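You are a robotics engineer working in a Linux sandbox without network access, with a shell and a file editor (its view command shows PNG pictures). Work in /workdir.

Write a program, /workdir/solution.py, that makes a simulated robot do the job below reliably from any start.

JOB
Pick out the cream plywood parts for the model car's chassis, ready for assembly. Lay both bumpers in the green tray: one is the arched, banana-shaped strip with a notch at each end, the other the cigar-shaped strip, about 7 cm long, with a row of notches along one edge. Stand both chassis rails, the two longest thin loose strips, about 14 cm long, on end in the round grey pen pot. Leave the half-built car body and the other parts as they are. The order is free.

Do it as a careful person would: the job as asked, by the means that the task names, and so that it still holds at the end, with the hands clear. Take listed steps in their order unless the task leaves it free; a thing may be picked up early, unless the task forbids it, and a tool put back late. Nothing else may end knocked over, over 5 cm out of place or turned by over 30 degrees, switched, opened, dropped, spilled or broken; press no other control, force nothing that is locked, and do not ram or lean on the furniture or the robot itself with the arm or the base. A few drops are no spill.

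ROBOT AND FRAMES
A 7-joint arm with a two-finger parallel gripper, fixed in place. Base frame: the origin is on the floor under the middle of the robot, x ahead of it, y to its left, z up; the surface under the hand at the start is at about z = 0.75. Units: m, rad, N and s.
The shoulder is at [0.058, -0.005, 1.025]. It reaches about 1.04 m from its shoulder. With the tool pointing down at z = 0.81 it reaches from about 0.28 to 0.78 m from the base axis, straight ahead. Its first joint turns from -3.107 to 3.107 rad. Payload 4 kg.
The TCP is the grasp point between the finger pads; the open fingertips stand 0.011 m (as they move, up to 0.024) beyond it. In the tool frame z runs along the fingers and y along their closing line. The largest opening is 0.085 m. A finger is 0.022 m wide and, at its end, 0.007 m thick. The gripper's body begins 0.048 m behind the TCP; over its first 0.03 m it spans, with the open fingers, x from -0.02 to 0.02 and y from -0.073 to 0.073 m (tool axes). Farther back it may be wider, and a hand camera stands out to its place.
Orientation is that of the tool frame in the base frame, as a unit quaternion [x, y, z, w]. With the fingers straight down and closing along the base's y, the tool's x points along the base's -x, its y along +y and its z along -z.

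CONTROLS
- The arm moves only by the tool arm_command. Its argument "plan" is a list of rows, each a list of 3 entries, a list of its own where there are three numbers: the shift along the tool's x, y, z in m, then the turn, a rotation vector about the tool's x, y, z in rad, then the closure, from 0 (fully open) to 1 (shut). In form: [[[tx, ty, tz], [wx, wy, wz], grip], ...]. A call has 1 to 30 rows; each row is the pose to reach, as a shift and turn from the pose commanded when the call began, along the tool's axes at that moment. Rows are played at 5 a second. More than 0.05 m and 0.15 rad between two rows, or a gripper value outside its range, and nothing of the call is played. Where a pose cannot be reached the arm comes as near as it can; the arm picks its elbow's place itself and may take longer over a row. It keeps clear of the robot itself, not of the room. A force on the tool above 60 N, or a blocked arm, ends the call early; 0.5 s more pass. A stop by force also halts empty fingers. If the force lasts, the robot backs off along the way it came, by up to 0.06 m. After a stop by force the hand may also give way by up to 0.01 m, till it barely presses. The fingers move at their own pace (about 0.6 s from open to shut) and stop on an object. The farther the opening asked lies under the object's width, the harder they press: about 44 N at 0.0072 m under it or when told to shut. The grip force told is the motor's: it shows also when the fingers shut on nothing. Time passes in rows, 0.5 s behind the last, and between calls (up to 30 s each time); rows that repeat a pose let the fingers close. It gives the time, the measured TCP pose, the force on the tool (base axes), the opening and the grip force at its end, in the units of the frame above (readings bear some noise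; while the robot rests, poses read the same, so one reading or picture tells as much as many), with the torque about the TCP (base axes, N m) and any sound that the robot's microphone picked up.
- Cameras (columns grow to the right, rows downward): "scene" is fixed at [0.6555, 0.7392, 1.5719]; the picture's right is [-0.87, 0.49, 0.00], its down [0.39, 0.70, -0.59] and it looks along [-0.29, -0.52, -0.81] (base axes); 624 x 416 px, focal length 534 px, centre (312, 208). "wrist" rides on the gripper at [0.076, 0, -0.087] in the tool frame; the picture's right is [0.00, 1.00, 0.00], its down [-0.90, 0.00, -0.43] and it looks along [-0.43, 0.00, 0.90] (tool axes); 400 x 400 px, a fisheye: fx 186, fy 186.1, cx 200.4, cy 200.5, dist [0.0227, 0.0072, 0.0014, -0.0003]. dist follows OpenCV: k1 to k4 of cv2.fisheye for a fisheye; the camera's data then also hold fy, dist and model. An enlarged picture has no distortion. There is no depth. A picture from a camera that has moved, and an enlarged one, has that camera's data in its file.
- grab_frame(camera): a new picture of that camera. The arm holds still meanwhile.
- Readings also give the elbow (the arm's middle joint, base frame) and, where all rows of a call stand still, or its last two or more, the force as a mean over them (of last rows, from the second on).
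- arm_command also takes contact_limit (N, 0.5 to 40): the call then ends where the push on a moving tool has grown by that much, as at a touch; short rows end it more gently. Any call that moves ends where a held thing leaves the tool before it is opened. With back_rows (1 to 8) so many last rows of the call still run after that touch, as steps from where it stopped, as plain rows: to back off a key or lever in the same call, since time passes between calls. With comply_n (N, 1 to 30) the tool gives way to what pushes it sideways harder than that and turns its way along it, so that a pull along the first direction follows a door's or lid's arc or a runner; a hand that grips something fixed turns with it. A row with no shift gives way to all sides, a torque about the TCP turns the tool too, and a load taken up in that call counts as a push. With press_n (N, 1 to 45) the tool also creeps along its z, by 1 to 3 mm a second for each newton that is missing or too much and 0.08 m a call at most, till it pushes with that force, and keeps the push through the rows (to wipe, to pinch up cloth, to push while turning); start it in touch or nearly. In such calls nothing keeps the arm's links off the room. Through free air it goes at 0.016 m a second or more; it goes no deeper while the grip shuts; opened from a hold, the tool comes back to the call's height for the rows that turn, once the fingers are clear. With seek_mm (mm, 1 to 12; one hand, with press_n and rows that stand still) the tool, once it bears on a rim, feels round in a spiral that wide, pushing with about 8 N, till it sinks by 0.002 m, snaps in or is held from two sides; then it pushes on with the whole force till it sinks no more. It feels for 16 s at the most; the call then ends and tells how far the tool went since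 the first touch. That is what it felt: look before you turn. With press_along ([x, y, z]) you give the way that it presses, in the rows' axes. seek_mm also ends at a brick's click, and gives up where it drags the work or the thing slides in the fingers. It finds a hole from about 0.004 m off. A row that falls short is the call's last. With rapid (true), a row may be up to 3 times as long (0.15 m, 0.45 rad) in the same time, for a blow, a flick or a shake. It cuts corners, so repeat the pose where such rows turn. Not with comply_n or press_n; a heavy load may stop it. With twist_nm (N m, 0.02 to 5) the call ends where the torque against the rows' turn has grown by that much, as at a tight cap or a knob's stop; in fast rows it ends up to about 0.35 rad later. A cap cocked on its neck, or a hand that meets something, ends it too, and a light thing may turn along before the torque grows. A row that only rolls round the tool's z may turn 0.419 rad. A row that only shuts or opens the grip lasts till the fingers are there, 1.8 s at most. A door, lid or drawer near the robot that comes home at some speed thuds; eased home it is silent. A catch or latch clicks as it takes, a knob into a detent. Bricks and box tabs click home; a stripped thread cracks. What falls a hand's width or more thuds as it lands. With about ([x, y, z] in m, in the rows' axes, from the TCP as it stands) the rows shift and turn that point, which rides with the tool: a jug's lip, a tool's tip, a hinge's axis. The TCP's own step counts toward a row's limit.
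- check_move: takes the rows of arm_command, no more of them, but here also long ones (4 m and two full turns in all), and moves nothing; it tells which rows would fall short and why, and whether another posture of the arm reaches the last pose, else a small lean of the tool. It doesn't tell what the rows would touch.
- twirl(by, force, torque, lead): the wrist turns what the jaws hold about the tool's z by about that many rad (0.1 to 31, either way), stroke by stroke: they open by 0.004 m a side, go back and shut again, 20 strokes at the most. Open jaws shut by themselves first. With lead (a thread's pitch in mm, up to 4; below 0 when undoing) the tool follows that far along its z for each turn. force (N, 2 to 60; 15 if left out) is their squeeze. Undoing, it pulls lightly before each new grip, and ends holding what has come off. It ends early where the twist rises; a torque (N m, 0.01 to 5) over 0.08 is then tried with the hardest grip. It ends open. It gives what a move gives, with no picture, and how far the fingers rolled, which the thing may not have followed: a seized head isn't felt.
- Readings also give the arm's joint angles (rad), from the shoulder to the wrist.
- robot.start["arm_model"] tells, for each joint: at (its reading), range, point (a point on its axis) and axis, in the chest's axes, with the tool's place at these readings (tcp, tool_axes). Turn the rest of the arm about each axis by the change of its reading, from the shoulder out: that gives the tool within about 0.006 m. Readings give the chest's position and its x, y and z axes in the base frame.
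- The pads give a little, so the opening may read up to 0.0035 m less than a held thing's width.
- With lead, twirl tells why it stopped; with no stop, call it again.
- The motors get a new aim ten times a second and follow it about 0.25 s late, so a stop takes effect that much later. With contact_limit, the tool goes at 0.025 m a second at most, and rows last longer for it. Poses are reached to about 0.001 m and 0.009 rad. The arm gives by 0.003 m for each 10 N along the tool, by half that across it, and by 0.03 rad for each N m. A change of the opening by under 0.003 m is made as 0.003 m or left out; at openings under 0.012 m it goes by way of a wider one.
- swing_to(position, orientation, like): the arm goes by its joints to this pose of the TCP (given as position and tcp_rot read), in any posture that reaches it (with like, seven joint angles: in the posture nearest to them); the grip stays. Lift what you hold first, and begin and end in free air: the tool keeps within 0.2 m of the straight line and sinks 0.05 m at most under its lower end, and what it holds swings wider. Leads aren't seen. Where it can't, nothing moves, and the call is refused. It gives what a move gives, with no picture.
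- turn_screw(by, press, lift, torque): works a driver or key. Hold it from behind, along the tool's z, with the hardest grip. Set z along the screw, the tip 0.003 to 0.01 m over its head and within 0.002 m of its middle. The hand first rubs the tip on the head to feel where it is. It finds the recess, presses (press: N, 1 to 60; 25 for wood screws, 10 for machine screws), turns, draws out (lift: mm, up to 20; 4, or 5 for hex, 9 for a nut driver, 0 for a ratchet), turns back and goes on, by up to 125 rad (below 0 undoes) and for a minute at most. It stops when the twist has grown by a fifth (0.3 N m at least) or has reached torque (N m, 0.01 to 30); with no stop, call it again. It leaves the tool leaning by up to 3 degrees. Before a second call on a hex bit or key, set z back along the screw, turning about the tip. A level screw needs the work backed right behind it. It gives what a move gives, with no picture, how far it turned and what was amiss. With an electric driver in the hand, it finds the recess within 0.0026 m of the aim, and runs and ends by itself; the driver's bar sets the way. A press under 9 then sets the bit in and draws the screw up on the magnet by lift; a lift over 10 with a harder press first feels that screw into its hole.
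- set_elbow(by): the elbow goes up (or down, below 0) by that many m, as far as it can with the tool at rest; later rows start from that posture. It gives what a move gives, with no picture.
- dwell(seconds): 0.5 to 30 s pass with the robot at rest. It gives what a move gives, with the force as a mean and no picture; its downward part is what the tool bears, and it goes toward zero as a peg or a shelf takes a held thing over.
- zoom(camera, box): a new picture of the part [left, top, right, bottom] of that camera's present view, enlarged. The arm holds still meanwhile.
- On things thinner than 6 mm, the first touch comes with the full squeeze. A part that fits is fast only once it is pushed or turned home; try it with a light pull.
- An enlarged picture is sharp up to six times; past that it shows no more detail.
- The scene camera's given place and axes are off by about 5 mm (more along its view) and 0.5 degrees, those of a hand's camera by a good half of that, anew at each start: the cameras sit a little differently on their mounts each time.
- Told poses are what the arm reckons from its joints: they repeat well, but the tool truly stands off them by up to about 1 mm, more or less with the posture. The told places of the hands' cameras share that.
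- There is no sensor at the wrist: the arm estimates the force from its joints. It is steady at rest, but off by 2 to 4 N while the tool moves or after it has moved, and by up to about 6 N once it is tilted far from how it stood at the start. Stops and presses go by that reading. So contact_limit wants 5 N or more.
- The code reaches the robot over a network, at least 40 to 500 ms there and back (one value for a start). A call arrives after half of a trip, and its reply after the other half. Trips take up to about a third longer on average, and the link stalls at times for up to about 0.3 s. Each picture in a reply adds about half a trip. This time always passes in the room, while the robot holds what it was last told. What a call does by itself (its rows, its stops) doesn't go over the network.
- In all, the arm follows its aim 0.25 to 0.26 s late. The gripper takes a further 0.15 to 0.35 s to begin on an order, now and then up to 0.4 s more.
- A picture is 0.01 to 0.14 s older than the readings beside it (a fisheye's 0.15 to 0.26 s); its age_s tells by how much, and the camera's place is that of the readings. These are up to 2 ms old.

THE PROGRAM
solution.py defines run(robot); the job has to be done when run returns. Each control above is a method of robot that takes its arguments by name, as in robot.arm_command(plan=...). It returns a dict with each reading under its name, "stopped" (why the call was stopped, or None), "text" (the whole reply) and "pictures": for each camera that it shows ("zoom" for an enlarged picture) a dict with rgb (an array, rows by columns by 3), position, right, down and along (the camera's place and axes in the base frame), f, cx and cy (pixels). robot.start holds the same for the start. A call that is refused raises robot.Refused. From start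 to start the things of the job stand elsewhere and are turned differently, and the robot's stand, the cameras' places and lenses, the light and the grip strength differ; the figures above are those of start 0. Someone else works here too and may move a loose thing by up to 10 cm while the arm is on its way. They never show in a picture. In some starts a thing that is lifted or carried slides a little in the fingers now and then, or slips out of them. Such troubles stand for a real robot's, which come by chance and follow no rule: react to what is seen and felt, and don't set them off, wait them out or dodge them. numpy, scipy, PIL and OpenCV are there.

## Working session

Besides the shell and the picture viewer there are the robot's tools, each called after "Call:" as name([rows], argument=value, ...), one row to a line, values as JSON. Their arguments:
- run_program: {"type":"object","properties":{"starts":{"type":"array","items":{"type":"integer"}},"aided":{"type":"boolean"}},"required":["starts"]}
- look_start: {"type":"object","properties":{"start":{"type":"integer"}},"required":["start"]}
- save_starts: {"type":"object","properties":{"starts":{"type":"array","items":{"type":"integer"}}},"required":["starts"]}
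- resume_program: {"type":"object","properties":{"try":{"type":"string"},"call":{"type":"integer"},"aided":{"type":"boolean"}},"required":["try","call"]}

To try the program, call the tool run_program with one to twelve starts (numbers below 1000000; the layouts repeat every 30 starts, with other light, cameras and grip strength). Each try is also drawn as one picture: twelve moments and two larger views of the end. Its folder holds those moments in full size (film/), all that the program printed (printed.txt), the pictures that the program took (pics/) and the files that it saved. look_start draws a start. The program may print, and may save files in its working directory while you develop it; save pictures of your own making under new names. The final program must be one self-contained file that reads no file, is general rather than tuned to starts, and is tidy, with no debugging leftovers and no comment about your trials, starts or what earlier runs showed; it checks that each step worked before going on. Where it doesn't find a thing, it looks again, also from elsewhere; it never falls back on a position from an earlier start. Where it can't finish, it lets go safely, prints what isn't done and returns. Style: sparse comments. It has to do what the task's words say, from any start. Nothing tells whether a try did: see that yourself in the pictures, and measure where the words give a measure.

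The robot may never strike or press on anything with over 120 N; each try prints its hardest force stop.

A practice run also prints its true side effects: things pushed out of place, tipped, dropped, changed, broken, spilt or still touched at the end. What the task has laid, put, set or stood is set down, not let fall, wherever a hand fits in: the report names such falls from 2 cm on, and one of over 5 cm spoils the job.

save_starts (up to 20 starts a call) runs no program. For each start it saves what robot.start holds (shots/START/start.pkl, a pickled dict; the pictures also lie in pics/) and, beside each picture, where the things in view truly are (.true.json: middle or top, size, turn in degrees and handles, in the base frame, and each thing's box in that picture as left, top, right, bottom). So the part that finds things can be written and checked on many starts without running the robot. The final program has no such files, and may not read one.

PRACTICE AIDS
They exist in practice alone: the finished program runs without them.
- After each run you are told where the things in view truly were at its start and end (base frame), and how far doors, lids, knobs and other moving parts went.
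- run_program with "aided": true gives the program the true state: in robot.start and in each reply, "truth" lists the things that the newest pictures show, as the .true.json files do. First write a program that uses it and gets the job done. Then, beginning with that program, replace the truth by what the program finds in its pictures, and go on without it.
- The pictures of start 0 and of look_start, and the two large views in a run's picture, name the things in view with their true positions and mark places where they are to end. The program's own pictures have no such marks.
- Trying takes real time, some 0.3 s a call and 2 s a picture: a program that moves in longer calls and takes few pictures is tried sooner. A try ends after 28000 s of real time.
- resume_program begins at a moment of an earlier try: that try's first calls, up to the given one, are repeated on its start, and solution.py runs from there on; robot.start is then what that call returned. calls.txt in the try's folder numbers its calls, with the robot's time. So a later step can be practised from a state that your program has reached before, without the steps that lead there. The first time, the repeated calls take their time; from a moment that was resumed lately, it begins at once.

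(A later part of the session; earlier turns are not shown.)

```bash
cd /workdir; cat src/a_head.py src/c_arm.py
```

```text
"""Lay the model car's two bumpers in the green tray and stand its two rails in the pen pot."""
from dataclasses import dataclass, replace
from functools import lru_cache
from itertools import product

import cv2
import numpy as np
from scipy import ndimage
from scipy.optimize import minimize
from scipy.spatial.transform import Rotation

TABLE = 0.75
PLY = 0.003
FACE = TABLE + PLY
TRAY_HALF = np.array([0.065, 0.045])
TRAY_WALL = 0.003
TRAY_FLOOR = TABLE + 0.0015
TRAY_TOP = TABLE + 0.016
POT_RADIUS = 0.04
POT_FLOOR = TABLE + 0.003
POT_TOP = TABLE + 0.098
CLUTTER_TOP = TABLE + 0.085
REACH = 0.95
FULL_GAP = 0.085
FIRM = 6.0
PAD_HALF = 0.011
PAD_THICK = 0.007
UP = np.array([0.0, 0.0, 1.0])

# Outlines of the plywood parts: x, y in mm about the middle of the bounding box.
RAIL_OUTLINE = [
    68.5, -6.5, 39.2, -6.5, 39.2, 0.5, 35.8, 0.5, 35.8, -6.5, -52.9, -6.5, -52.9, 0.6, -56.3, 0.6,
    -56.3, -6.5, -66.6, -6.5, -68.5, -1.6, -67.2, 2.4, -65.2, 4.7, -62.8, 5.9, -58.4, 6.5,
    -50.7, 6.5, -45.6, 5.9, -40.7, 4.2, -30.3, 3.5, -30.3, -1.5, -26.9, -1.5, -26.9, 3.5,
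    -24.4, 3.5, -19.1, 1.6, 8.2, 1.6, 9.3, 3.5, 10.8, 3.5, 10.8, -1.5, 14.2, -1.5, 14.2, 3.5,
    21.5, 3.5, 27.5, 5.8, 31.1, 6.4, 41.7, 6.5, 47.7, 5.7, 55.8, 3.6, 68.5, 3.5, 68.5, 0.2,
    63.4, 0.2, 63.4, -3.2, 68.5, -3.2]
CIGAR_OUTLINE = [
    -35.6, -3.0, -35.5, 4.7, -26.5, 6.5, -16.9, 7.6, 2.8, 8.3, 21.2, 6.9, 34.3, 4.5, 35.6, -4.3,
    31.6, -5.3, 31.6, -1.4, 28.2, -1.4, 28.2, -5.9, 14.5, -7.8, 14.5, -3.5, 11.1, -3.5,
    11.1, -8.0, -4.6, -8.3, -11.0, -7.8, -11.0, -3.1, -14.4, -3.1, -14.4, -7.4, -27.6, -4.7,
    -27.6, 0.3, -31.0, 0.3, -31.0, -3.9]
BANANA_OUTLINE = [
    31.5, -10.5, 28.7, -10.5, 28.7, -5.2, 25.4, -5.2, 25.4, -10.5, 20.7, -10.5, 20.4, -8.8,
    19.3, -7.8, 15.5, -6.0, 8.3, -4.6, 0.2, -4.0, -8.1, -4.3, -14.6, -5.5, -19.0, -7.6,
    -20.4, -10.5, -24.2, -10.5, -24.2, -5.3, -27.6, -5.3, -27.6, -10.5, -31.5, -10.5,
    -31.1, -2.3, -30.4, 1.0, -28.0, 4.8, -25.5, 6.8, -21.9, 8.3, -14.2, 9.6, -2.9, 10.5,
    8.0, 10.5, 17.5, 9.8, 25.2, 8.1, 29.0, 5.4, 30.7, 1.1]


# ---------------------------------------------------------------- geometry

def unit(v):
    return v / np.linalg.norm(v, axis=-1, keepdims=True)


def wrap(angle):
    return (angle + np.pi) % (2 * np.pi) - np.pi


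def heading(yaw):
    return np.array([np.cos(yaw), np.sin(yaw), 0.0])


def turn(vector):
    return cv2.Rodrigues(np.asarray(vector, float))[0]


def turn_of(matrix):
    return Rotation.from_matrix(matrix).as_rotvec()


def at_height(xy, z):
    xy = np.asarray(xy, float)[..., :2]
    return np.concatenate([xy, np.full(xy.shape[:-1] + (1,), z)], -1)


def circle(count):
    a = np.arange(count) * 2 * np.pi / count
    return np.stack([np.cos(a), np.sin(a), 0 * a], 1)


def ramp(x, zero, one):
    return np.clip((x - zero) / (one - zero), 0, 1)


def polish(score, start, steps):
    """The nearest maximum of a score: (parameters, value)."""
    start, steps = np.asarray(start, float), np.asarray(steps, float)
    n = len(start)
    best = minimize(lambda v: -score(start + v * steps), np.zeros(n), method="Nelder-Mead",
                    options={"initial_simplex": np.vstack([np.zeros(n), np.eye(n)]),
                             "xatol": 0.03, "fatol": 1e-4, "maxfev": 90 * n})
    return start + best.x * steps, -best.fun


def peaks(score, count, spacing):
    """The (row, column) of the highest places of a map, some way apart."""
    score = score.astype(np.float32)
    for _ in range(count):
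        row, col = np.unravel_index(np.argmax(score), score.shape)
        yield row, col
        cv2.circle(score, (int(col), int(row)), int(spacing), -9, -1)


class Shape:
    """A flat part's outline, with probe points on both sides of it."""

    def __init__(self, name, outline):
        self.name = name
        corners = np.array(outline, np.float32).reshape(-1, 2)
        self.corners = corners.astype(float) / 1000
        self.length = np.ptp(self.corners[:, 0])
        sides = np.roll(self.corners, -1, 0) - self.corners
        counts = (np.linalg.norm(sides, axis=1) / 0.001).astype(int) + 1
        self.edge = np.vstack([a + side * (np.arange(n)[:, None] + 0.5) / n
                               for a, side, n in zip(self.corners, sides, counts)])
        outward = np.sign(cv2.contourArea(corners, oriented=True)) * unit(sides)[:, ::-1] * [1, -1]
        self.normals = np.repeat(outward, counts, 0)
        low, high = corners.min(0) - 4, corners.max(0) + 4
        grid = np.array(list(product(np.arange(low[0], high[0], 0.73),
                                     np.arange(low[1], high[1], 0.47))))
        self.depth = np.array([cv2.pointPolygonTest(corners, tuple(p), True) for p in grid]) / 1000
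        self.probes = grid / 1000


RAIL = Shape("chassis rail", RAIL_OUTLINE)
CIGAR = Shape("cigar-shaped bumper", CIGAR_OUTLINE)
BANANA = Shape("banana-shaped bumper", BANANA_OUTLINE)


@dataclass
class Part:
    """A shape in space; the columns of axes run along it, across it and off its upper face."""
    shape: Shape
    centre: np.ndarray
    axes: np.ndarray
    score: float = 0.0

    @property
    def yaw(self):
        return np.arctan2(self.axes[1, 0], self.axes[0, 0])

    @property
    def raised(self):
        return self.centre[2] > FACE + 0.001

    def points(self, local):
        return self.centre + local @ self.axes[:, :2].T

    def outline(self):
        return self.points(self.shape.edge)

    def ends(self):
        return self.points(np.array([[-0.5, 0], [0.5, 0]]) * self.shape.length)

    def foot(self):
        return min(self.ends(), key=lambda end: end[2])

    def surroundings(self, share):
        return self.outline() + share * (self.outline() - self.centre)

    def moved(self, rotation, shift):
        return replace(self, centre=rotation @ self.centre + shift, axes=rotation @ self.axes)


def lying(shape, centre, yaw, mirror, score=0.0):
    axes = np.column_stack([heading(yaw), mirror * heading(yaw + np.pi / 2), UP])
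    return Part(shape, centre, axes, score)


@dataclass
class Tray:
    centre: np.ndarray
    yaw: float
    score: float = 0.0

    def points(self, local, z):
        return at_height(self.centre, z) + at_height(local, 0) @ turn(self.yaw * UP).T

    def room(self, points):
        """How far points lie inside the walls."""
        local = (at_height(points, 0) - at_height(self.centre, 0)) @ turn(self.yaw * UP)
        return (TRAY_HALF - TRAY_WALL - np.abs(local[..., :2])).min(-1)

    def walls(self):
        corners = TRAY_HALF * np.array([[1, 1], [-1, 1], [-1, -1], [1, -1]])
        ring = np.vstack([np.linspace(a, b, 40) for a, b in zip(corners, np.roll(corners, 1, 0))])
        inner = ring * (1 - TRAY_WALL / TRAY_HALF)
        return np.vstack([self.points(r, z) for r in (ring, inner)
                          for z in (TABLE + 0.008, TRAY_TOP)])


class Grid:
    """A raster over the table: columns along x, rows along y."""

    def __init__(self, low, high, step):
        self.low, self.step = np.asarray(low, float)[:2], step
        size = np.maximum(np.ceil((np.asarray(high)[:2] - self.low) / step).astype(int), 8)
        self.xy = self.low + step * np.stack(np.meshgrid(np.arange(size[0]), np.arange(size[1])), -1)
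        self.shape = self.xy.shape[:2]

    @classmethod
    def around(cls, centre, half, step):
        return cls(centre[:2] - half, centre[:2] + half, step)

    def fill(self, polygon):
        mask = np.zeros(self.shape, np.uint8)
        cells = np.round((polygon[:, :2] - self.low) / self.step).astype(np.int32)
        return cv2.fillPoly(mask, [cells], 1) > 0


# ---------------------------------------------------------------- arm

class Mishap(Exception):
    """A step did not go as planned."""


@dataclass
class Pose:
    """A TCP pose: tool x heads along yaw (not wrapped), tilt swings the fingers that way."""
    p: np.ndarray
    yaw: float
    tilt: float = 0.0
    lean: float = 0.0

    @property
    def R(self):
        return turn(self.yaw * UP) @ turn([self.lean, 0, 0]) @ turn([0, -self.tilt, 0]) * [1, -1, -1]

    def shifted(self, by):
        return replace(self, p=self.p + by)

    def unwound(self, roll=0.0):
        """The same pose, with the yaw that leaves the last joint nearest to a given roll."""
        ahead = np.arctan2(self.p[1], self.p[0]) + roll
        return replace(self, yaw=ahead + wrap(self.yaw - ahead))

    def carry(self, part):
        """A part given in the tool frame, in the base frame."""
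        return part.moved(self.R, self.p)

    def take(self, part):
        return part.moved(self.R.T, -self.R.T @ self.p)


def between(poses, step, swing):
    """Poses along straight legs, at most step and swing apart; the first is left out."""
    path = []
    for a, b in zip(poses, poses[1:]):
        u, v = (np.r_[pose.p, pose.yaw, pose.tilt, pose.lean] for pose in (a, b))
        count = max(np.linalg.norm(v[:3] - u[:3]) / step, np.linalg.norm(v[3:] - u[3:]) / swing, 1)
        path += [Pose(w[:3], *w[3:]) for w in np.linspace(u, v, int(np.ceil(count)) + 1)[1:]]
    return path


def tip_length(gap):
    """How far the fingertips stand beyond the TCP; they swing on links as they close."""
    return np.sqrt(0.0575 ** 2 - (gap / 2 - 0.0055) ** 2) - 0.033


def tip_corners(gap):
    y = gap / 2 + PAD_THICK
    return np.array(list(product((-PAD_HALF, PAD_HALF), (-y, y), [tip_length(gap)])))


def box_distance(points, low, high):
    out = np.maximum(low - points, points - high)
    return np.linalg.norm(np.maximum(out, 0), axis=-1) + np.minimum(out.max(-1), 0)


def hand_boxes(gap):
    """The +y half of the hand as boxes in the tool frame, from the pad back to the wrist."""
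    tip, y = tip_length(gap), gap / 2
    return np.array([
        [[-PAD_HALF, y, tip - 0.038], [PAD_HALF, y + PAD_THICK, tip]],
        [[-PAD_HALF, y, tip - 0.045], [PAD_HALF, y + 0.013, tip - 0.007]],
        [[-0.015, 0, tip - 0.055], [0.015, y + 0.026, tip - 0.036]],
        [[-0.019, 0, -0.047], [0.019, y + 0.041, -0.028]],
        [[-0.020, 0, -0.100], [0.020, min(y + 0.055, 0.075), -0.047]],
        [[-0.055, 0, -0.122], [0.098, 0.018, -0.081]],
        [[-0.038, 0, -0.330], [0.038, 0.038, -0.098]],
        [[0.030, 0, -0.175], [0.078, 0.047, -0.133]]])


def clearance(pose, gap, obstacles, load=None):
    """The distance, up to 0.03 m, from the hand and what it holds to a cloud of points."""
    boxes, tip = hand_boxes(gap), tip_length(gap)
    local = (obstacles - pose.p) @ pose.R
    local = local[(np.abs(local[:, 1]) < 0.105) & (np.abs(local[:, 0] - 0.03) < 0.15)]
    folded = np.column_stack([local[:, 0], np.abs(local[:, 1]), local[:, 2]])
    least = box_distance(folded[folded[:, 2] < tip + 0.03, None], boxes[:, 0], boxes[:, 1]).min(initial=0.03)
    if load is not None:
        half = load.shape.corners.max(0)
        inside = box_distance((local - load.centre) @ load.axes, np.r_[-half, -PLY], np.r_[half, 0])
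        least = min(least, inside.min(initial=0.03))
    return least


class Kinematics:
    def __init__(self, start):
        model = start["arm_model"]
        chest, origin = np.array(start["chest axes"]).T, np.array(start["chest position"])
        self.zero = np.array(model["at"])
        self.low, self.high = np.array(model["range"]).T
        self.points = np.array(model["point"]) @ chest.T + origin
        self.axes = unit(np.array(model["axis"]) @ chest.T)
        self.tcp = chest @ model["tcp"] + origin
        self.tool = Rotation.from_matrix(chest @ np.array(model["tool_axes"]).T).as_matrix()

    def forward(self, q):
        R, t, points, axes = np.eye(3), np.zeros(3), [], []
        for point, axis, angle in zip(self.points, self.axes, q - self.zero):
            points.append(R @ point + t)
            axes.append(R @ axis)
            R = R @ turn(axis * angle)
            t = points[-1] - R @ point
        return R @ self.tcp + t, R @ self.tool, np.array(points), np.array(axes)

    def solve(self, pose, q):
        """Joint angles near q that reach a pose, or None."""
        goal = pose.R
        for _ in range(30):
            p, R, points, axes = self.forward(q)
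            error = np.r_[pose.p - p, 0.3 * cv2.Rodrigues(goal @ R.T)[0].ravel()]
            if np.linalg.norm(error) < 5e-4:
                return q
            J = np.vstack([np.cross(axes, p - points).T, 0.3 * axes.T])
            change = J.T @ np.linalg.solve(J @ J.T + 1e-4 * np.eye(6), error)
            q = np.clip(q + change * min(1, 0.4 / np.abs(change).max()), self.low + 0.03, self.high - 0.03)
        return None

    def in_reach(self, pose):
        shoulder, elbow, wrist = self.points[[1, 3, 5]]
        span = np.linalg.norm(pose.p - pose.R[:, 2] * np.linalg.norm(self.tcp - wrist) - shoulder)
        return 0.24 < span < np.linalg.norm(elbow - shoulder) + np.linalg.norm(wrist - elbow) - 0.003

    def drawn_in(self, pose):
        """The pose, moved towards the base as far as it takes to reach it."""
        poses = (pose.shifted(-by * unit(at_height(pose.p, 0))) for by in np.arange(0, 0.3, 0.01))
        return next(filter(self.in_reach, poses), pose)

    def way(self, start, goal):
        """Poses on the line from start to goal, drawn in where that is out of reach."""
        return [self.drawn_in(pose) for pose in [start] + between([start, goal], 0.12, 0.4)]

    def upright(self, pose):
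        """The elbow-up posture at a pose whose tool points about down."""
        ahead = np.arctan2(pose.p[1], pose.p[0] - self.points[0, 0])
        return self.solve(pose, np.array([ahead, 0.5, 0, 1.6, 0, 1.0, pose.yaw - ahead]))

    def strain(self, q):
        """A cost for joints near their ends, a stretched wrist or an elbow swung out."""
        room = np.minimum(q - self.low, self.high - q)
        return (ramp(room, 0.3, 0.03) ** 2).sum() + ramp(q[5], 0.45, 0.05) ** 2 + 0.5 * q[2] ** 2

    def trace(self, q, poses):
        """Follow legs between poses: the last posture (None if out of reach) and the worst strain."""
        worst = 0.0
        for pose in between(poses, 0.08, 0.3):
            q = self.solve(pose, q)
            if q is None:
                return None, np.inf
            worst = max(worst, self.strain(q))
        return q, worst


class Arm:
    def __init__(self, robot):
        self.robot, self.kinematics = robot, Kinematics(robot.start)
        self.closure, self.load = 0.0, None
        self.read(robot.start)
        self.pose = self.measured

    def read(self, reply):
        self.q = np.array(reply["joint angles"])
        self.gap, self.squeeze = reply["finger_gap"], reply["grasp_force"]
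        yaw, lean, tilt = Rotation.from_matrix(
            Rotation.from_quat(reply["tcp_rot"]).as_matrix() * [1, -1, -1]).as_euler("ZXY")
        self.measured = Pose(np.array(reply["position"]), yaw, -tilt, lean).unwound(self.q[6])

    def settle(self):
        self.read(self.robot.dwell(seconds=0.8))

    def rows(self, path):
        R, rows, last = self.pose.R, [], np.zeros(3)
        for pose in path:
            spin = turn_of(R.T @ pose.R)
            if np.linalg.norm(spin - last) > np.pi:
                spin -= 2 * np.pi * unit(spin)
            rows.append([((pose.p - self.pose.p) @ R).tolist(), spin.tolist(), self.closure])
            last = spin
        return rows

    def can_follow(self, poses):
        path = between([self.pose] + poses, 0.3, 0.7)[:30]
        try:
            return not self.robot.check_move(plan=self.rows(path)).get("would fall short")
        except self.robot.Refused:
            return True

    def play(self, path, **limits):
        """Returns why the rows were stopped, if they were."""
        reply = self.robot.arm_command(plan=self.rows(path), **limits)
        self.read(reply)
        stopped = reply["stopped"]
        self.pose = self.measured if stopped or "out of reach" in reply["text"] else path[-1]
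        if self.load is not None:
            if self.gap < 0.005 or "left the tool" in (stopped or ""):
                self.load = None
                raise Mishap("the part slipped out of the fingers")
            if self.squeeze < FIRM and self.closure < 1:
                self.grip(0)
        return stopped

    def go(self, *poses, step=0.035):
        path = between([self.pose, *poses], step, 0.1)
        for k in range(0, len(path), 30):
            leg = path[k:k + 30]
            stopped = self.play(leg)
            off, askew = self.measured.p - leg[-1].p, turn_of(self.measured.R.T @ leg[-1].R)
            if stopped or np.linalg.norm(off) > 0.005 or np.linalg.norm(askew) > 0.04:
                self.pose = self.measured
                raise Mishap(stopped or "the arm fell short")

    def rise(self, height):
        """Go straight up as far as the arm reaches, then up and inwards."""
        if self.pose.p[2] < height - 0.001:
            top = replace(self.pose, p=at_height(self.pose.p, height))
            straight = list(filter(self.kinematics.in_reach, between([self.pose, top], 0.01, 1)))
            self.go(*straight[-1:], self.kinematics.drawn_in(top))

    def touch(self, goal, early, late):
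        """Feel straight down to a pose, slowly from early above it to late under it.

        Returns how far above the pose the touch came, or None.
        """
        for height, step, limit in ((early, 0.005, 10), (-late, 0.001, 5)):
            path = between([self.pose, goal.shifted(height * UP)], step, 0.1)
            for k in range(0, len(path), 30):
                if self.play(path[k:k + 30], contact_limit=limit):
                    self.pose = replace(goal, p=at_height(goal.p, self.measured.p[2]))
                    return self.measured.p[2] - goal.p[2]
        return None

    def grip(self, gap):
        self.closure = float(np.clip(1 - gap / FULL_GAP, 0, 1))
        self.play([self.pose])

    def release(self, gap):
        self.load = None
        self.grip(gap)
        if self.gap < gap - 0.003:
            self.grip(gap)

    def swing(self, pose):
        """Go by the joints to the upright posture at a pose; False if that can't be done."""
        q = self.kinematics.upright(pose)
        if q is None:
            return False
        try:
            reply = self.robot.swing_to(position=pose.p.tolist(), like=q.tolist(),
                                        orientation=Rotation.from_matrix(pose.R).as_quat().tolist())
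        except self.robot.Refused:
            return False
        self.read(reply)
        self.pose = self.measured if reply["stopped"] else pose.unwound(self.q[6])
        return not reply["stopped"]
```

```bash
cd /workdir; cat src/b_vision.py
```

```text
# ---------------------------------------------------------------- vision

SURE = 0.78
PAD_SEEN_SHORT = np.array([0.002, 0.0, 0.0011])  # from the pads' visible tips to where they touch


class View:
    """A picture, its camera, and how much each pixel looks like each material."""

    def __init__(self, picture, shift=0.0, tool=None):
        self.camera, self.tool = picture, tool
        self.eye = np.array(picture["position"], float) + shift
        self.axes = np.array([picture["right"], picture["down"], picture["along"]], float)
        self.rgb = np.asarray(picture["rgb"], np.float32)[..., :3]
        self.hidden = np.zeros(self.rgb.shape[:2], np.uint8)
        red, green, blue = cv2.split(cv2.GaussianBlur(self.rgb, (0, 0), 0.6) + 1)
        self.blue = (red < 0.55 * blue) & (green < 0.9 * blue) & (blue > 75)
        red0, green0, blue0 = self.table_colour()
        lit = (red - red0) / np.maximum(blue0 - red0, 30)
        self.cream = ramp(lit, 0.2, 0.7) * ramp(blue / red, 0.45, 0.6)
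        self.green = ramp(green / np.maximum(red, blue), 1.05, 1.25) * ramp(green, 10, 25)
        self.neutral = ramp(red / blue, 0.4, 0.8) * ramp(red / blue, 1.5, 1.25) * (1 - self.green)
        self.grey = self.neutral * ramp(green / green0, 0.35, 0.55) * ramp(green / green0, 1.65, 1.35)
        self.bare = ((red / blue < red0 / blue0 + 0.2) & (green < 0.95 * blue)
                     & (blue > 0.45 * blue0)).astype(np.float32)

    def table_colour(self):
        """The blue top's colour near each pixel: the reference for light and colour cast."""
        height, width = self.blue.shape
        weight = self.blue.astype(np.float32)
        stack = cv2.resize(np.dstack([self.rgb * weight[..., None], weight]),
                           (width // 8, height // 8), interpolation=cv2.INTER_AREA)
        stack = (cv2.GaussianBlur(stack, (0, 0), 2) + 0.02 * cv2.GaussianBlur(stack, (0, 0), 8)
                 + 1e-4 * np.float32([40, 120, 200, 1]))
        return cv2.split(cv2.resize(stack[..., :3] / stack[..., 3:], (width, height)) + 1)

    def pixels(self, points):
        c = self.camera
        x, y, z = np.moveaxis((points - self.eye) @ self.axes.T, -1, 0)
        if c.get("model") == "fisheye":
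            r = np.hypot(x, y) + 1e-9
            t = np.arctan2(r, z)
            scale = t * np.polyval(list(c["dist"][::-1]) + [1], t * t) / r
            ahead = t < 1.1
        else:
            scale, ahead = 1 / np.maximum(z, 1e-3), z > 1e-3
        uv = np.stack([c["cx"] + c["f"] * x * scale, c["cy"] + c.get("fy", c["f"]) * y * scale], -1)
        return np.where(ahead[..., None], uv, -1e4).astype(np.float32)

    def sample(self, layer, points):
        uv = self.pixels(points).reshape(-1, 2) - 0.5
        block = np.resize(uv, (len(uv) // 256 + 1, 256, 2))
        values = cv2.remap(layer, block, None, cv2.INTER_LINEAR).reshape(-1, *layer.shape[2:])
        return values[:len(uv)].reshape(points.shape[:-1] + layer.shape[2:])

    def top(self, layer, grid, z):
        return self.sample(layer, at_height(grid.xy, z))

    def sees(self, points):
        """Whether points are in the picture and, for the wrist camera, short of the fingers."""
        uv = self.pixels(points)
        seen = np.all((uv > 1) & (uv < np.array(self.blue.shape[::-1]) - 1), -1)
        if self.tool is not None:
            ray = (points - self.eye) @ self.tool
            seen &= ray[..., 0] > -0.56 * ray[..., 2]
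        return seen & (self.sample(self.hidden, points) == 0)

    def hide(self, corners):
        """Count what lies behind a convex body as unseen."""
        hull = cv2.convexHull(self.pixels(corners).astype(np.int32))
        cv2.fillPoly(self.hidden, [hull], 1)
        cv2.polylines(self.hidden, [hull], True, 1, 5)

    def hide_floor(self):
        """Count what lies beyond the table's edge as unseen."""
        top = ndimage.binary_opening(self.blue | (self.green > 0.5), iterations=2)
        if top.any():
            hull = cv2.convexHull(np.argwhere(top)[:, ::-1].astype(np.int32))
            self.hidden |= cv2.fillPoly(np.ones_like(self.hidden), [hull], 0)

    def grain(self, point):
        """The size of a pixel at a point."""
        return np.linalg.norm(point - self.eye) / self.camera["f"]

    def onto(self, points, z):
        """Where the rays through points meet a level plane."""
        ray = points - self.eye
        return self.eye + ray * ((z - self.eye[2]) / np.minimum(ray[..., 2:], -1e-3))


def table_outline(views):
    grid = Grid.around(np.zeros(2), 1.3, 0.005)
    blue = np.any([v.top(v.blue.astype(np.float32), grid, TABLE) > 0.5 for v in views], 0)
    labels, count = ndimage.label(ndimage.binary_opening(blue, iterations=2))
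    if not count:
        return REACH * circle(24)[:, :2]
    main = labels == np.argmax(np.bincount(labels.ravel())[1:]) + 1
    return cv2.convexHull(grid.xy[main].astype(np.float32))[:, 0].astype(float)


def probe(view, part, band):
    """The creaminess, and the depth inside the part, of the probes in view near its outline."""
    near = np.abs(part.shape.depth) < band
    points = part.points(part.shape.probes[near])
    shown = view.sample(view.hidden, points) == 0
    shown |= shown.mean() < 0.5
    return view.sample(view.cream, points[shown]), part.shape.depth[near][shown]


def contrast(view, part, band):
    """1 where the picture is cream just inside the part's outline and not just outside it."""
    cream, depth = probe(view, part, band)
    return cream[depth > 0].mean() - cream[depth <= 0].mean()


def filled(view, part):
    """Whether the picture is cream all over a part's place, as where another lies across it."""
    return view.sample(view.cream, part.points(part.shape.probes[part.shape.depth > 0.002])).mean() > 0.8


def likeness(view, part):
    """The correlation of the picture with the part's outline, blurred as the camera would."""
    blur = 0.0003 + 0.9 * view.grain(part.centre)
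    cream, depth = probe(view, part, min(0.0015 + 2 * blur, 0.004))
    return np.corrcoef(cream, np.tanh(depth / blur))[0, 1] if cream.std() > 0.05 else 0.0


def relief(view, part, band):
    """1 where a dark side or a shadow runs all round a cream part's outline."""
    edge, step = part.shape.edge, band / 2 * part.shape.normals
    inner, rim, outer = (np.log(view.sample(view.rgb, part.points(edge + k * step))[:, 0] + 10)
                         for k in (-1, 0.5, 1))
    fall = np.clip((inner - np.minimum(rim, outer)) / 0.12, -1, 1)
    fall *= view.sample(view.cream, part.points(edge - step))
    shown = view.sees(part.points(edge))
    return fall[shown].sum() / max(shown.sum(), 0.6 * len(edge))


def refine(view, part, measure, bands):
    """Refine a level part's place and turn, and its height by its apparent size."""
    def posed(v):
        centre = view.onto(part.centre + [v[0], v[1], 0], part.centre[2] + v[3])
        return replace(part, centre=centre, axes=turn(v[2] * UP) @ part.axes)

    def score(v):
        return measure(view, posed(v), band) - 150 * v[3] ** 2

    v = np.zeros(4)
    slides = np.array([np.r_[part.axes[:2, :2] @ offset, 0, 0]
                       for offset in product(np.arange(-0.008, 0.009, 0.002), (-0.003, 0, 0.003))])
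    for band in bands:
        v, _ = polish(score, max(v + slides, key=score),
                      [band / 3, band / 3, 0.6 * band / part.shape.length, 0.002])
    return posed(v)


def fit_lying(view, part):
    best = refine(view, part, contrast, (0.004, max(0.0015, 2 * view.grain(part.centre))))
    return replace(best, score=likeness(view, best))


def fit_overlying(view, part):
    best = refine(view, part, relief, (0.004, 0.002))
    return replace(best, score=relief(view, best, 0.002) - 0.08)


def correlate(layer, grid, offsets, weights):
    """At each cell of a grid, the weighted sum of a layer's values at some offsets."""
    cells = np.round(offsets / grid.step).astype(int)
    half = np.abs(cells).max()
    kernel = np.zeros((2 * half + 1, 2 * half + 1), np.float32)
    np.add.at(kernel, tuple(cells.T[::-1] + half), weights)
    return cv2.filter2D(layer, -1, kernel, borderType=cv2.BORDER_CONSTANT)


def find_parts(view, shape, grid, count, allowed=None):
    """The best places of a shape lying within a grid, best first."""
    cream = view.top(view.cream, grid, FACE)
    inside, ring = shape.depth > 0, (shape.depth < 0) & (shape.depth > -0.004)
    weight = inside / inside.sum() - ring / ring.sum()
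    best, best_yaw = np.full(grid.shape, -9, np.float32), np.zeros(grid.shape)
    for yaw in np.arange(0, 2 * np.pi, 0.005 / shape.length):
        score = correlate(cream, grid, shape.probes @ turn(yaw * UP)[:2, :2].T, weight)
        best_yaw[score > best] = yaw
        best = np.maximum(best, score)
    if allowed is not None:
        best[~allowed] = -9
    found = []
    for cell in peaks(best, count, 0.4 * shape.length / grid.step):
        if best[cell] > 0.3:
            centre = at_height(grid.xy[cell], FACE)
            fits = [fit_lying(view, lying(shape, centre, best_yaw[cell] + flip, mirror))
                    for flip, mirror in ((0, 1), (0, -1), (np.pi, 1), (np.pi, -1))]
            found.append(max(fits, key=lambda p: p.score))
    return sorted(found, key=lambda p: -p.score)


def find_overlying(view, shape, grid):
    """The best place of a shape that lies on other pale things and shows only by its relief."""
    z = FACE + PLY
    red = cv2.GaussianBlur(np.log(view.top(view.rgb, grid, z)[..., 0] + 10), (0, 0), 0.8)
    slopes = np.array(np.gradient(red)[::-1])
    slopes *= view.sees(at_height(grid.xy, z)) / (np.hypot(*slopes) + 0.03)
    found = []
    for yaw, mirror in product(np.arange(0, 2 * np.pi, 0.003 / shape.length), (1, -1)):
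        axes = lying(shape, None, yaw, mirror).axes[:2, :2]
        score = sum(correlate(slope, grid, shape.edge @ axes.T, -weights)
                    for slope, weights in zip(slopes, axes @ shape.normals.T))
        cell = np.unravel_index(np.argmax(score), score.shape)
        found.append(lying(shape, at_height(grid.xy[cell], z), yaw, mirror, score[cell]))
    found.sort(key=lambda p: -p.score)
    return max((fit_overlying(view, part) for part in found[:6]), key=lambda p: p.score)


def settled(view, part, z):
    """The part with its face at a likely height, unless it clearly lies higher."""
    if part.centre[2] > FACE + 0.007:
        return part
    return replace(part, centre=view.onto(part.centre, z))


def recognise(view, shape, grid):
    """The part of a shape that surely lies within a grid, or None."""
    parts = find_parts(view, shape, grid, 2)
    if parts and parts[0].score > SURE:
        return settled(view, parts[0], FACE)
    part = find_overlying(view, shape, grid)
    return settled(view, part, FACE + PLY) if part.score > SURE else None


def litter(view, part):
    """Points on the flat things round a part."""
    grid = Grid.around(part.centre, part.shape.length / 2 + 0.03, 0.001)
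    z = part.centre[2]
    taken = (view.top(np.maximum(view.bare, view.green), grid, z) < 0.5) & view.sees(at_height(grid.xy, z))
    own = ndimage.binary_dilation(grid.fill(part.outline()), iterations=3)
    taken = ndimage.binary_opening(taken & ~own & (view.top(view.cream, grid, z) > 0.4))
    taken[::2, ::2] = taken[1::2, 1::2] = False
    return at_height(grid.xy[taken], z - 0.001)


def sharpness(view, part, span, pads):
    """How well a part's outline, away from the fingers, runs along edges of a pale thing."""
    edge, step = part.shape.edge, span * part.shape.normals
    inner, outer = (view.sample(view.rgb, part.points(edge + k * step)) + 10 for k in (-1, 1))
    jump = ramp(np.abs(inner - outer).sum(1) / (inner + outer).sum(1), 0.01, 0.1)
    pale = ramp(inner[:, 0] / inner[:, 2], 0.6, 0.8) * ramp(inner[:, 1], 50, 80)
    free = np.linalg.norm(part.outline() - pads[:, None], axis=-1).min(0) > 0.014
    return np.mean((jump * pale)[free])


def fit_held(view, part, pads):
    """The pose of a part between two pads: it may have slid, or swung about their axis."""
    pivot, axis, normal = pads.mean(0), unit(pads[1] - pads[0]), part.axes[:, 2]
    way = np.cross(axis, normal)

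    def posed(v):
        rotation = turn(v[1] * axis) @ turn(v[3] * normal)
        slid = replace(part, centre=part.centre + v[0] * way + v[2] * axis)
        return slid.moved(rotation, pivot - rotation @ pivot)

    def score(v, span):
        return sharpness(view, posed(v), span, pads) - 0.05 * abs(v[1]) - abs(v[0])

    starts = product(np.arange(-0.021, 0.022, 0.003), np.arange(-0.9, 0.91, 0.075), [0], [-0.03, 0, 0.03])
    fits = []
    for v in [np.zeros(4)] + sorted(starts, key=lambda v: -score(v, 0.0016))[:4]:
        for span in (0.0016, 0.0008):
            v, value = polish(lambda v: score(v, span), v, [span, 0.03, span / 2, 0.012])
        fits.append((value, v))
    value, v = max(fits, key=lambda fit: fit[0])
    return replace(posed(v), score=value)


def camera_offset(wide, narrow, gaps, tcp):
    """The wrist camera's offset on its mount, from its view of the pads at two openings."""
    change = np.abs(wide.rgb - narrow.rgb).sum(-1) / (wide.rgb.sum(-1) + narrow.rgb.sum(-1) + 60)
    change = ramp(cv2.GaussianBlur(change, (0, 0), 0.7), 0.04, 0.16)
    inside, outside = [], []
    for gap, side, depth in product(gaps, (1, -1), (0.0003, 0.0008, 0.0016)):
        tip, y = tip_length(gap), gap / 2
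        edges = [([PAD_HALF, y + 0.001, tip], [PAD_HALF, y + 0.005, tip], [0.7, 0, 0.7], 10),
                 ([0.008, y, tip], [-0.008, y, tip], [0, -1, 0], 8),
                 ([-PAD_HALF, y, tip - 0.004], [-PAD_HALF, y, tip - 0.012], [0, -1, 0], 4)]
        for a, b, out, count in edges:
            line, step = np.linspace(a, b, count), depth * np.array(out)
            inside.append((line - step) * [1, side, 1])
            outside.append((line + step) * [1, side, 1])
    inside, outside = np.vstack(inside), np.vstack(outside)

    def score(offset):
        a, b = (wide.sample(change, tcp + (points - offset) @ wide.tool.T) for points in (inside, outside))
        return a.mean() - b.mean()

    steps = np.arange(-0.009, 0.0091, 0.0015)
    start = max(product(steps, repeat=3), key=lambda v: score(np.array(v)))
    offset, value = polish(score, start, [0.0007] * 3)
    return offset - PAD_SEEN_SHORT, value


def find_tray(view, grid, allowed):
    green = (view.top(view.green, grid, TRAY_TOP - 0.008) > 0.5) & allowed
    labels, count = ndimage.label(ndimage.binary_closing(green, iterations=2))
    sizes = np.bincount(labels.ravel())[1:] * grid.step ** 2
    if not count or sizes.max() < 0.003:
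        return None
    (x, y), (a, b), angle = cv2.minAreaRect(grid.xy[labels == np.argmax(sizes) + 1].astype(np.float32))
    patch = Grid.around(np.array([x, y]), 0.13, 0.001)
    # Bare table speaks against the tray; whatever lies in it or hides it says nothing.
    green = view.top(view.green, patch, TRAY_TOP) > 0.5
    bare = (view.top(view.bare, patch, TRAY_TOP) > 0.5) & ~green
    corners = TRAY_HALF * np.array([[1, 1], [-1, 1], [-1, -1], [1, -1]])

    def silhouette(v, grown=0.0):
        tray, ring = Tray(v[:2], v[2]), corners + grown * np.sign(corners)
        points = np.vstack([tray.points(ring, TRAY_TOP), view.onto(tray.points(ring, TABLE), TRAY_TOP)])
        return patch.fill(cv2.convexHull(points[:, :2].astype(np.float32))[:, 0])

    def score(v):
        return sum(green[mask].sum() - bare[mask].sum()
                   for mask in (silhouette(v, grown) for grown in (-0.002, 0, 0.002))) / 3e4

    yaw = np.radians(angle) + (np.pi / 2 if b > a else 0)
    v, _ = max((polish(score, [x, y, yaw + k * np.pi / 2], [0.006, 0.006, 0.08]) for k in (0, 1)),
               key=lambda result: result[1])
    core = silhouette(v, -0.004)
    fringe = silhouette(v, 0.012) & ~silhouette(v, 0.004)
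    if bare[core].mean() > 0.04 or green[fringe].mean() > 0.08 or green[core].mean() < 0.35:
        return None
    return Tray(v[:2], v[2], green[core].mean())


def pot_likeness(view, xy):
    """Evidence for the pot at xy: a grey floor with an edge, and a rim that stands out."""
    ring = circle(48)

    def across(points):
        """Outward directions, square to the line of sight."""
        normal = unit(np.cross(np.cross(UP, ring), points - view.eye))
        return normal * np.sign((normal * ring).sum(1, keepdims=True))

    def mean(values, points):
        seen = view.sees(points)
        return values[seen].sum() / max(seen.sum(), 0.7 * len(seen))

    base = at_height(xy, POT_FLOOR)
    disc = np.vstack([base + r * ring for r in (0.012, 0.024, 0.033)])
    floor = mean(view.sample(view.grey, disc), disc)
    foot = base + (POT_RADIUS - 0.001) * ring
    rim = at_height(xy, POT_TOP - 0.003) + (POT_RADIUS - 0.001) * ring
    edge = ridge = 0.0
    for span in (0.004, 0.008):
        step = span * across(foot)
        edge += mean(view.sample(view.grey, foot - step) - view.sample(view.grey, foot + step), foot) / 2
        step = (span + 0.002) * across(rim)
        inner, middle, outer = (view.sample(view.rgb, rim + k * step) for k in (-1, 0, 1))
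        jump = np.minimum(np.abs(middle - inner).sum(1), np.abs(middle - outer).sum(1))
        ridge += mean(ramp(jump / (middle.sum(1) + 30), 0.02, 0.2) * view.sample(view.neutral, rim), rim) / 2
    return floor * (edge + 2 * ridge)


def find_pot(view, grid, allowed):
    """The likeliest place of the pot, and its score."""
    r = np.hypot(*np.mgrid[-0.055:0.0551:grid.step, -0.055:0.0551:grid.step])
    disc, ring = r < 0.037, (r > 0.043) & (r < 0.055)
    kernel = (disc / disc.sum() - 0.7 * ring / ring.sum()).astype(np.float32)
    grey = view.top(view.grey, grid, POT_FLOOR) * view.sees(at_height(grid.xy, POT_FLOOR))
    score = cv2.filter2D(grey.astype(np.float32), -1, kernel, borderType=cv2.BORDER_CONSTANT)
    score[~allowed] = -9
    shifts = 0.004 * np.array(list(product(range(-3, 4), repeat=2)))
    fits = []
    for cell in peaks(score, 3, 0.03 / grid.step):
        if score[cell] > 0.15:
            start = max(grid.xy[cell] + shifts, key=lambda xy: pot_likeness(view, xy))
            fits.append(polish(lambda xy: pot_likeness(view, xy), start, [0.002, 0.002]))
    return max(fits, key=lambda fit: fit[1], default=(np.zeros(2), 0.0))


def find_standing(view, pot):
    """Rails that lean in the pot, seen from above, each as its (foot, top)."""
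    feet = Grid.around(pot, 0.036, 0.004).xy.reshape(-1, 2)
    feet = at_height(feet[np.linalg.norm(feet - pot[:2], axis=1) < 0.036], POT_FLOOR)
    rests = at_height(pot, POT_TOP) + (POT_RADIUS - 0.005) * circle(72)
    feet, rests = np.repeat(feet, len(rests), 0), np.tile(rests, (len(feet), 1))
    ways = unit(rests - feet)
    lines = feet[:, None] + ways[:, None] * np.linspace(0.02, RAIL.length - 0.006, 20)[:, None]
    side = 0.011 * unit(np.cross(ways, rests - view.eye))[:, None]
    grain = view.grain(rests[0])
    red, _, blue = cv2.split(cv2.GaussianBlur(view.rgb, (0, 0), 0.0012 / grain) + 1)
    bright, warm = (layer / np.percentile(view.sample(layer, feet[::72]), 35)
                    for layer in (red, red / blue))
    # Plywood is brighter or warmer than the pot's floor, and less blue than what lies round that.
    inner = np.maximum(ramp(bright, 1.2, 1.45) * ramp(warm, 0.8, 0.9),
                       ramp(warm, 1.12, 1.25) * ramp(bright, 0.5, 0.8))
    outer = np.maximum(inner, ramp(warm, 0.85, 1.0))
    outside = np.linalg.norm(view.onto(lines, POT_FLOOR)[..., :2] - pot, axis=-1) > POT_RADIUS + 0.008
    middle, left, right = (np.where(outside, view.sample(outer, points), view.sample(inner, points))
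                           for points in (lines, lines - side, lines + side))
    steps = np.linalg.norm(np.gradient(view.pixels(lines), axis=1), axis=-1) * grain
    evidence = (middle * (1 - 0.45 * (left + right)) - 0.3) * steps * np.where(outside, 1, 0.6)
    found = []
    while len(found) < 2 and evidence.sum(1).max() > 0.0105:
        best = np.argmax(evidence.sum(1))
        found.append((feet[best], feet[best] + RAIL.length * ways[best]))
        ends = view.pixels(np.array(found[-1])).astype(int)
        taken = cv2.line(np.zeros_like(red), tuple(ends[0]), tuple(ends[1]), 1, int(0.024 / grain))
        evidence[(view.sample(taken, lines) > 0.5) & (evidence > 0)] = 0
    return found
```

View /workdir/runs/024_start18/film.png

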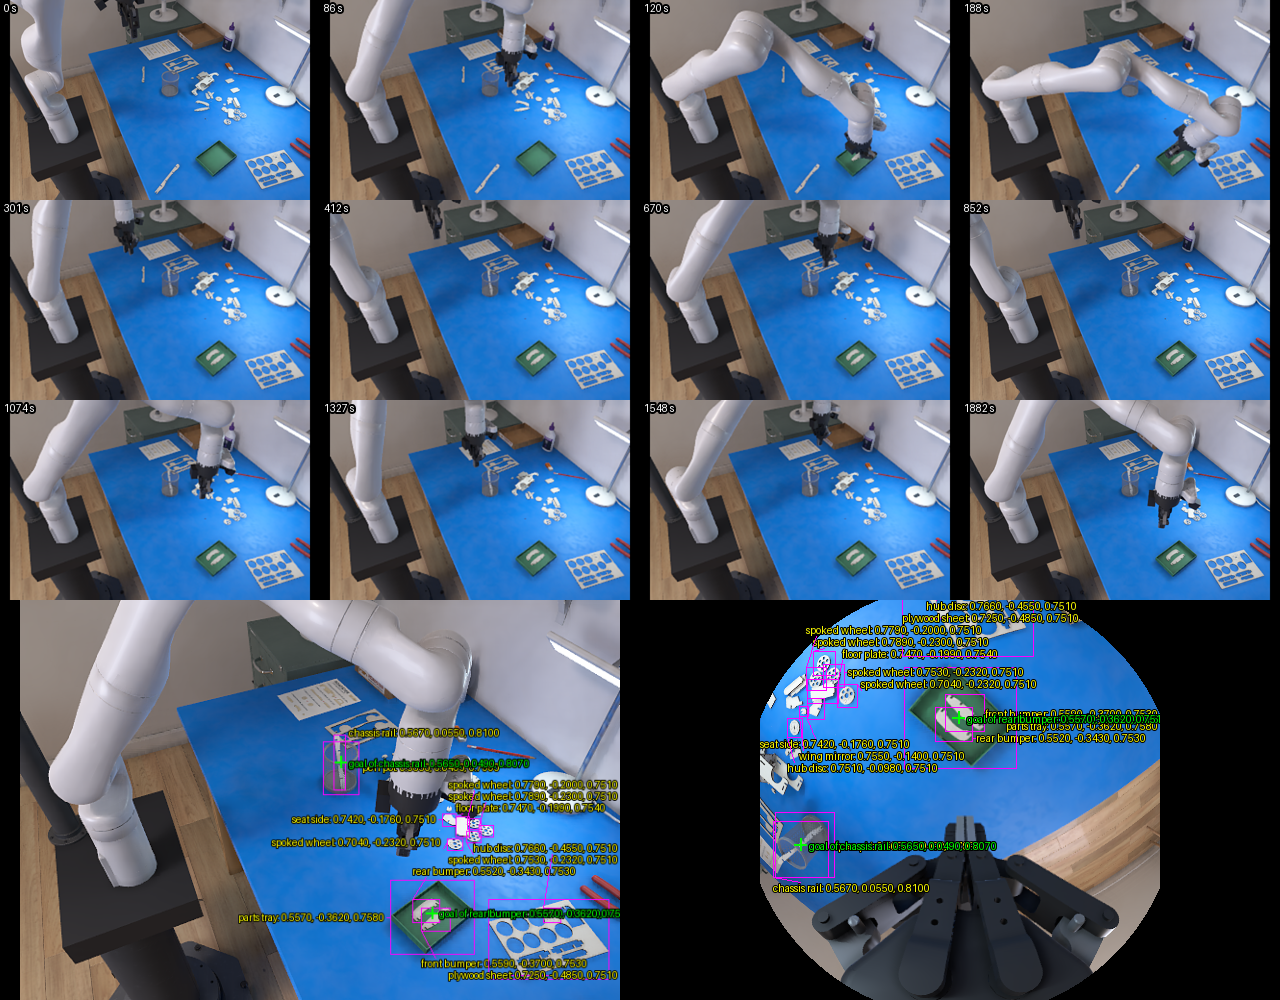

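```bash
cd /workdir; sed -n 160,172p runs/024_start18/calls.txt | cut -c1-600; grep -n "route ->" runs/024_start18/trace.txt | tail -1 | cut -c1-1500; ls runs/024_start18/pics | sed -n 1,200p | grep -E "^(16|17)" ; ls runs/024_start18/film; cat dev/t16.py
```

```text
160 315.9 s arm_command
161 318.1 s arm_command
162 319.5 s arm_command
163 320.7 s arm_command
164 322.1 s arm_command
165 323.5 s dwell
166 323.6 s zoom
167 325.0 s check_move
168 331.0 s arm_command
169 334.0 s arm_command
170 334.1 s grab_frame
171 336.5 s dwell
172 336.8 s zoom
291: route -> [<Pose [0.4787, 0.1833, 0.8816] [67.1, 20.0, 0.0]>, <Pose [0.489, 0.1721, 0.8971] [46.2, 13.9, 0.0]>, <Pose [0.4993, 0.1608, 0.9126] [25.2, 7.8, 0.0]>, <Pose [0.5095, 0.1496, 0.9281] [4.2, 1.8, 0.0]>] (0.1s)
162_zoom.json
162_zoom.png
163_wrist.json
163_wrist.png
168_wrist.json
168_wrist.png
173_wrist.json
173_wrist.png
175_zoom.json
175_zoom.png
177_wrist.json
177_wrist.png
00_0s.png
01_86s.png
02_120s.png
03_188s.png
04_301s.png
05_412s.png
06_670s.png
07_852s.png
08_1074s.png
09_1327s.png
10_1548s.png
11_1882s.png
import pickle,sys,numpy as np
log=pickle.load(open(f'/workdir/runs/{sys.argv[1]}/log.pkl','rb'))
a,b=int(sys.argv[2]),int(sys.argv[3]); keys=sys.argv[4:]
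last={}
for i,(n,kw,r) in enumerate(log):
    if not isinstance(r,dict) or 'truth' not in r: continue
    for k,t in enumerate(r['truth']):
        if any(x in t['name'] for x in keys):
            c=np.array(t['centre']); key=t['name']
            s=f"{t['name']} {np.round(c,4).tolist()} yaw={t.get('yaw')} tilt={t.get('tilt')}"
            if a<=i<=b and (key not in last or last[key]!=s): print(i,n,s)
            if i>=a: last[key]=s
```

```bash
cd /workdir; for r in runs/0*; do if grep -q "slipped" $r/printed.txt 2>/dev/null; then echo "$r: $(grep slipped $r/printed.txt | tr '\n' ';')"; fi; done; ls runs | wc -l
```

```text
runs/014_start25: #619 while backing off: the part slipped out of the fingers;#721 chassis rail: the part slipped out of the fingers;
runs/016_start15: #113 chassis rail: the part slipped out of the fingers;#153 chassis rail: the part slipped out of the fingers;
runs/019_start26: #62 cigar-shaped bumper: the part slipped out of the fingers;#90 banana-shaped bumper: the part slipped out of the fingers;#147 chassis rail: the part slipped out of the fingers;
runs/019_start7: #68 banana-shaped bumper: the part slipped out of the fingers;
runs/020_start5: L along=+0 tilt=-14 full=0 w=63.0 h=-0.2 gap0=71.2 | dz=1.1 gap=61.6 g=16.9 F=2.2 t=0 | LOST the part slipped out of the fingers moved=5;L along=+0 tilt=-14 full=1 w=63.0 h=1.4 gap0=64.0 | dz=1.1 gap=61.6 g=18.0 F=3.0 t=0 | dz=1.1 gap=61.6 g=22.9 F=3.4 t=0 | LOST the part slipped out of the fingers moved=5;
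runs/021_start0: X along=+4 tilt=-5 full=1 w=19.2 h=-0.3 gap0=27.6 | dz=0.5 gap=19.6 g=17.3 F=1.1 t=0 | dz=2.9 gap=0.0 g=33.9 F=1.4 t=0 | LOST the part slipped out of the fingers moved=1;X along=+12 tilt=+5 full=1 w=19.1 h=-0.3 gap0=26.9 | dz=1.5 gap=14.7 g=0.1 F=1.9 t=0 | dz=3.0 gap=0.0 g=33.6 F=4.0 t=0 | LOST the part slipped out of the fingers moved=2;X along=+12 tilt=-9 full=1 w=18.0 h=0.1 gap0=19.1 | dz=0.1 gap=19.1 g=21.5 F=2.2 t=0 | dz=0.4 gap=19.1 g=44.1 F=2.7 t=1 | LOST the part slipped out of the fingers moved=6;X along=+12 tilt=+5 full=1 w=19.1 h=-0.3 gap0=27.1 | dz=1.1 gap=15.6 g=1.6 F=1.4 t=0 | dz=2.9 gap=0.0 g=34.0 F=-1.0 t=0 | LOST the part slipped out of the fingers moved=5;
runs/023_start4: #161 chassis rail: the part slipped out of the fingers;#191 chassis rail: the part slipped out of the fingers;
runs/024_start18: #168 chassis rail: the part slipped out of the fingers;
runs/024_start23: #100 banana-shaped bumper: the part slipped out of the fingers;
runs/024_start26: #43 cigar-shaped bumper: the part slipped out of the fingers;#68 cigar-shaped bumper: the part slipped out of the fingers;
61
```

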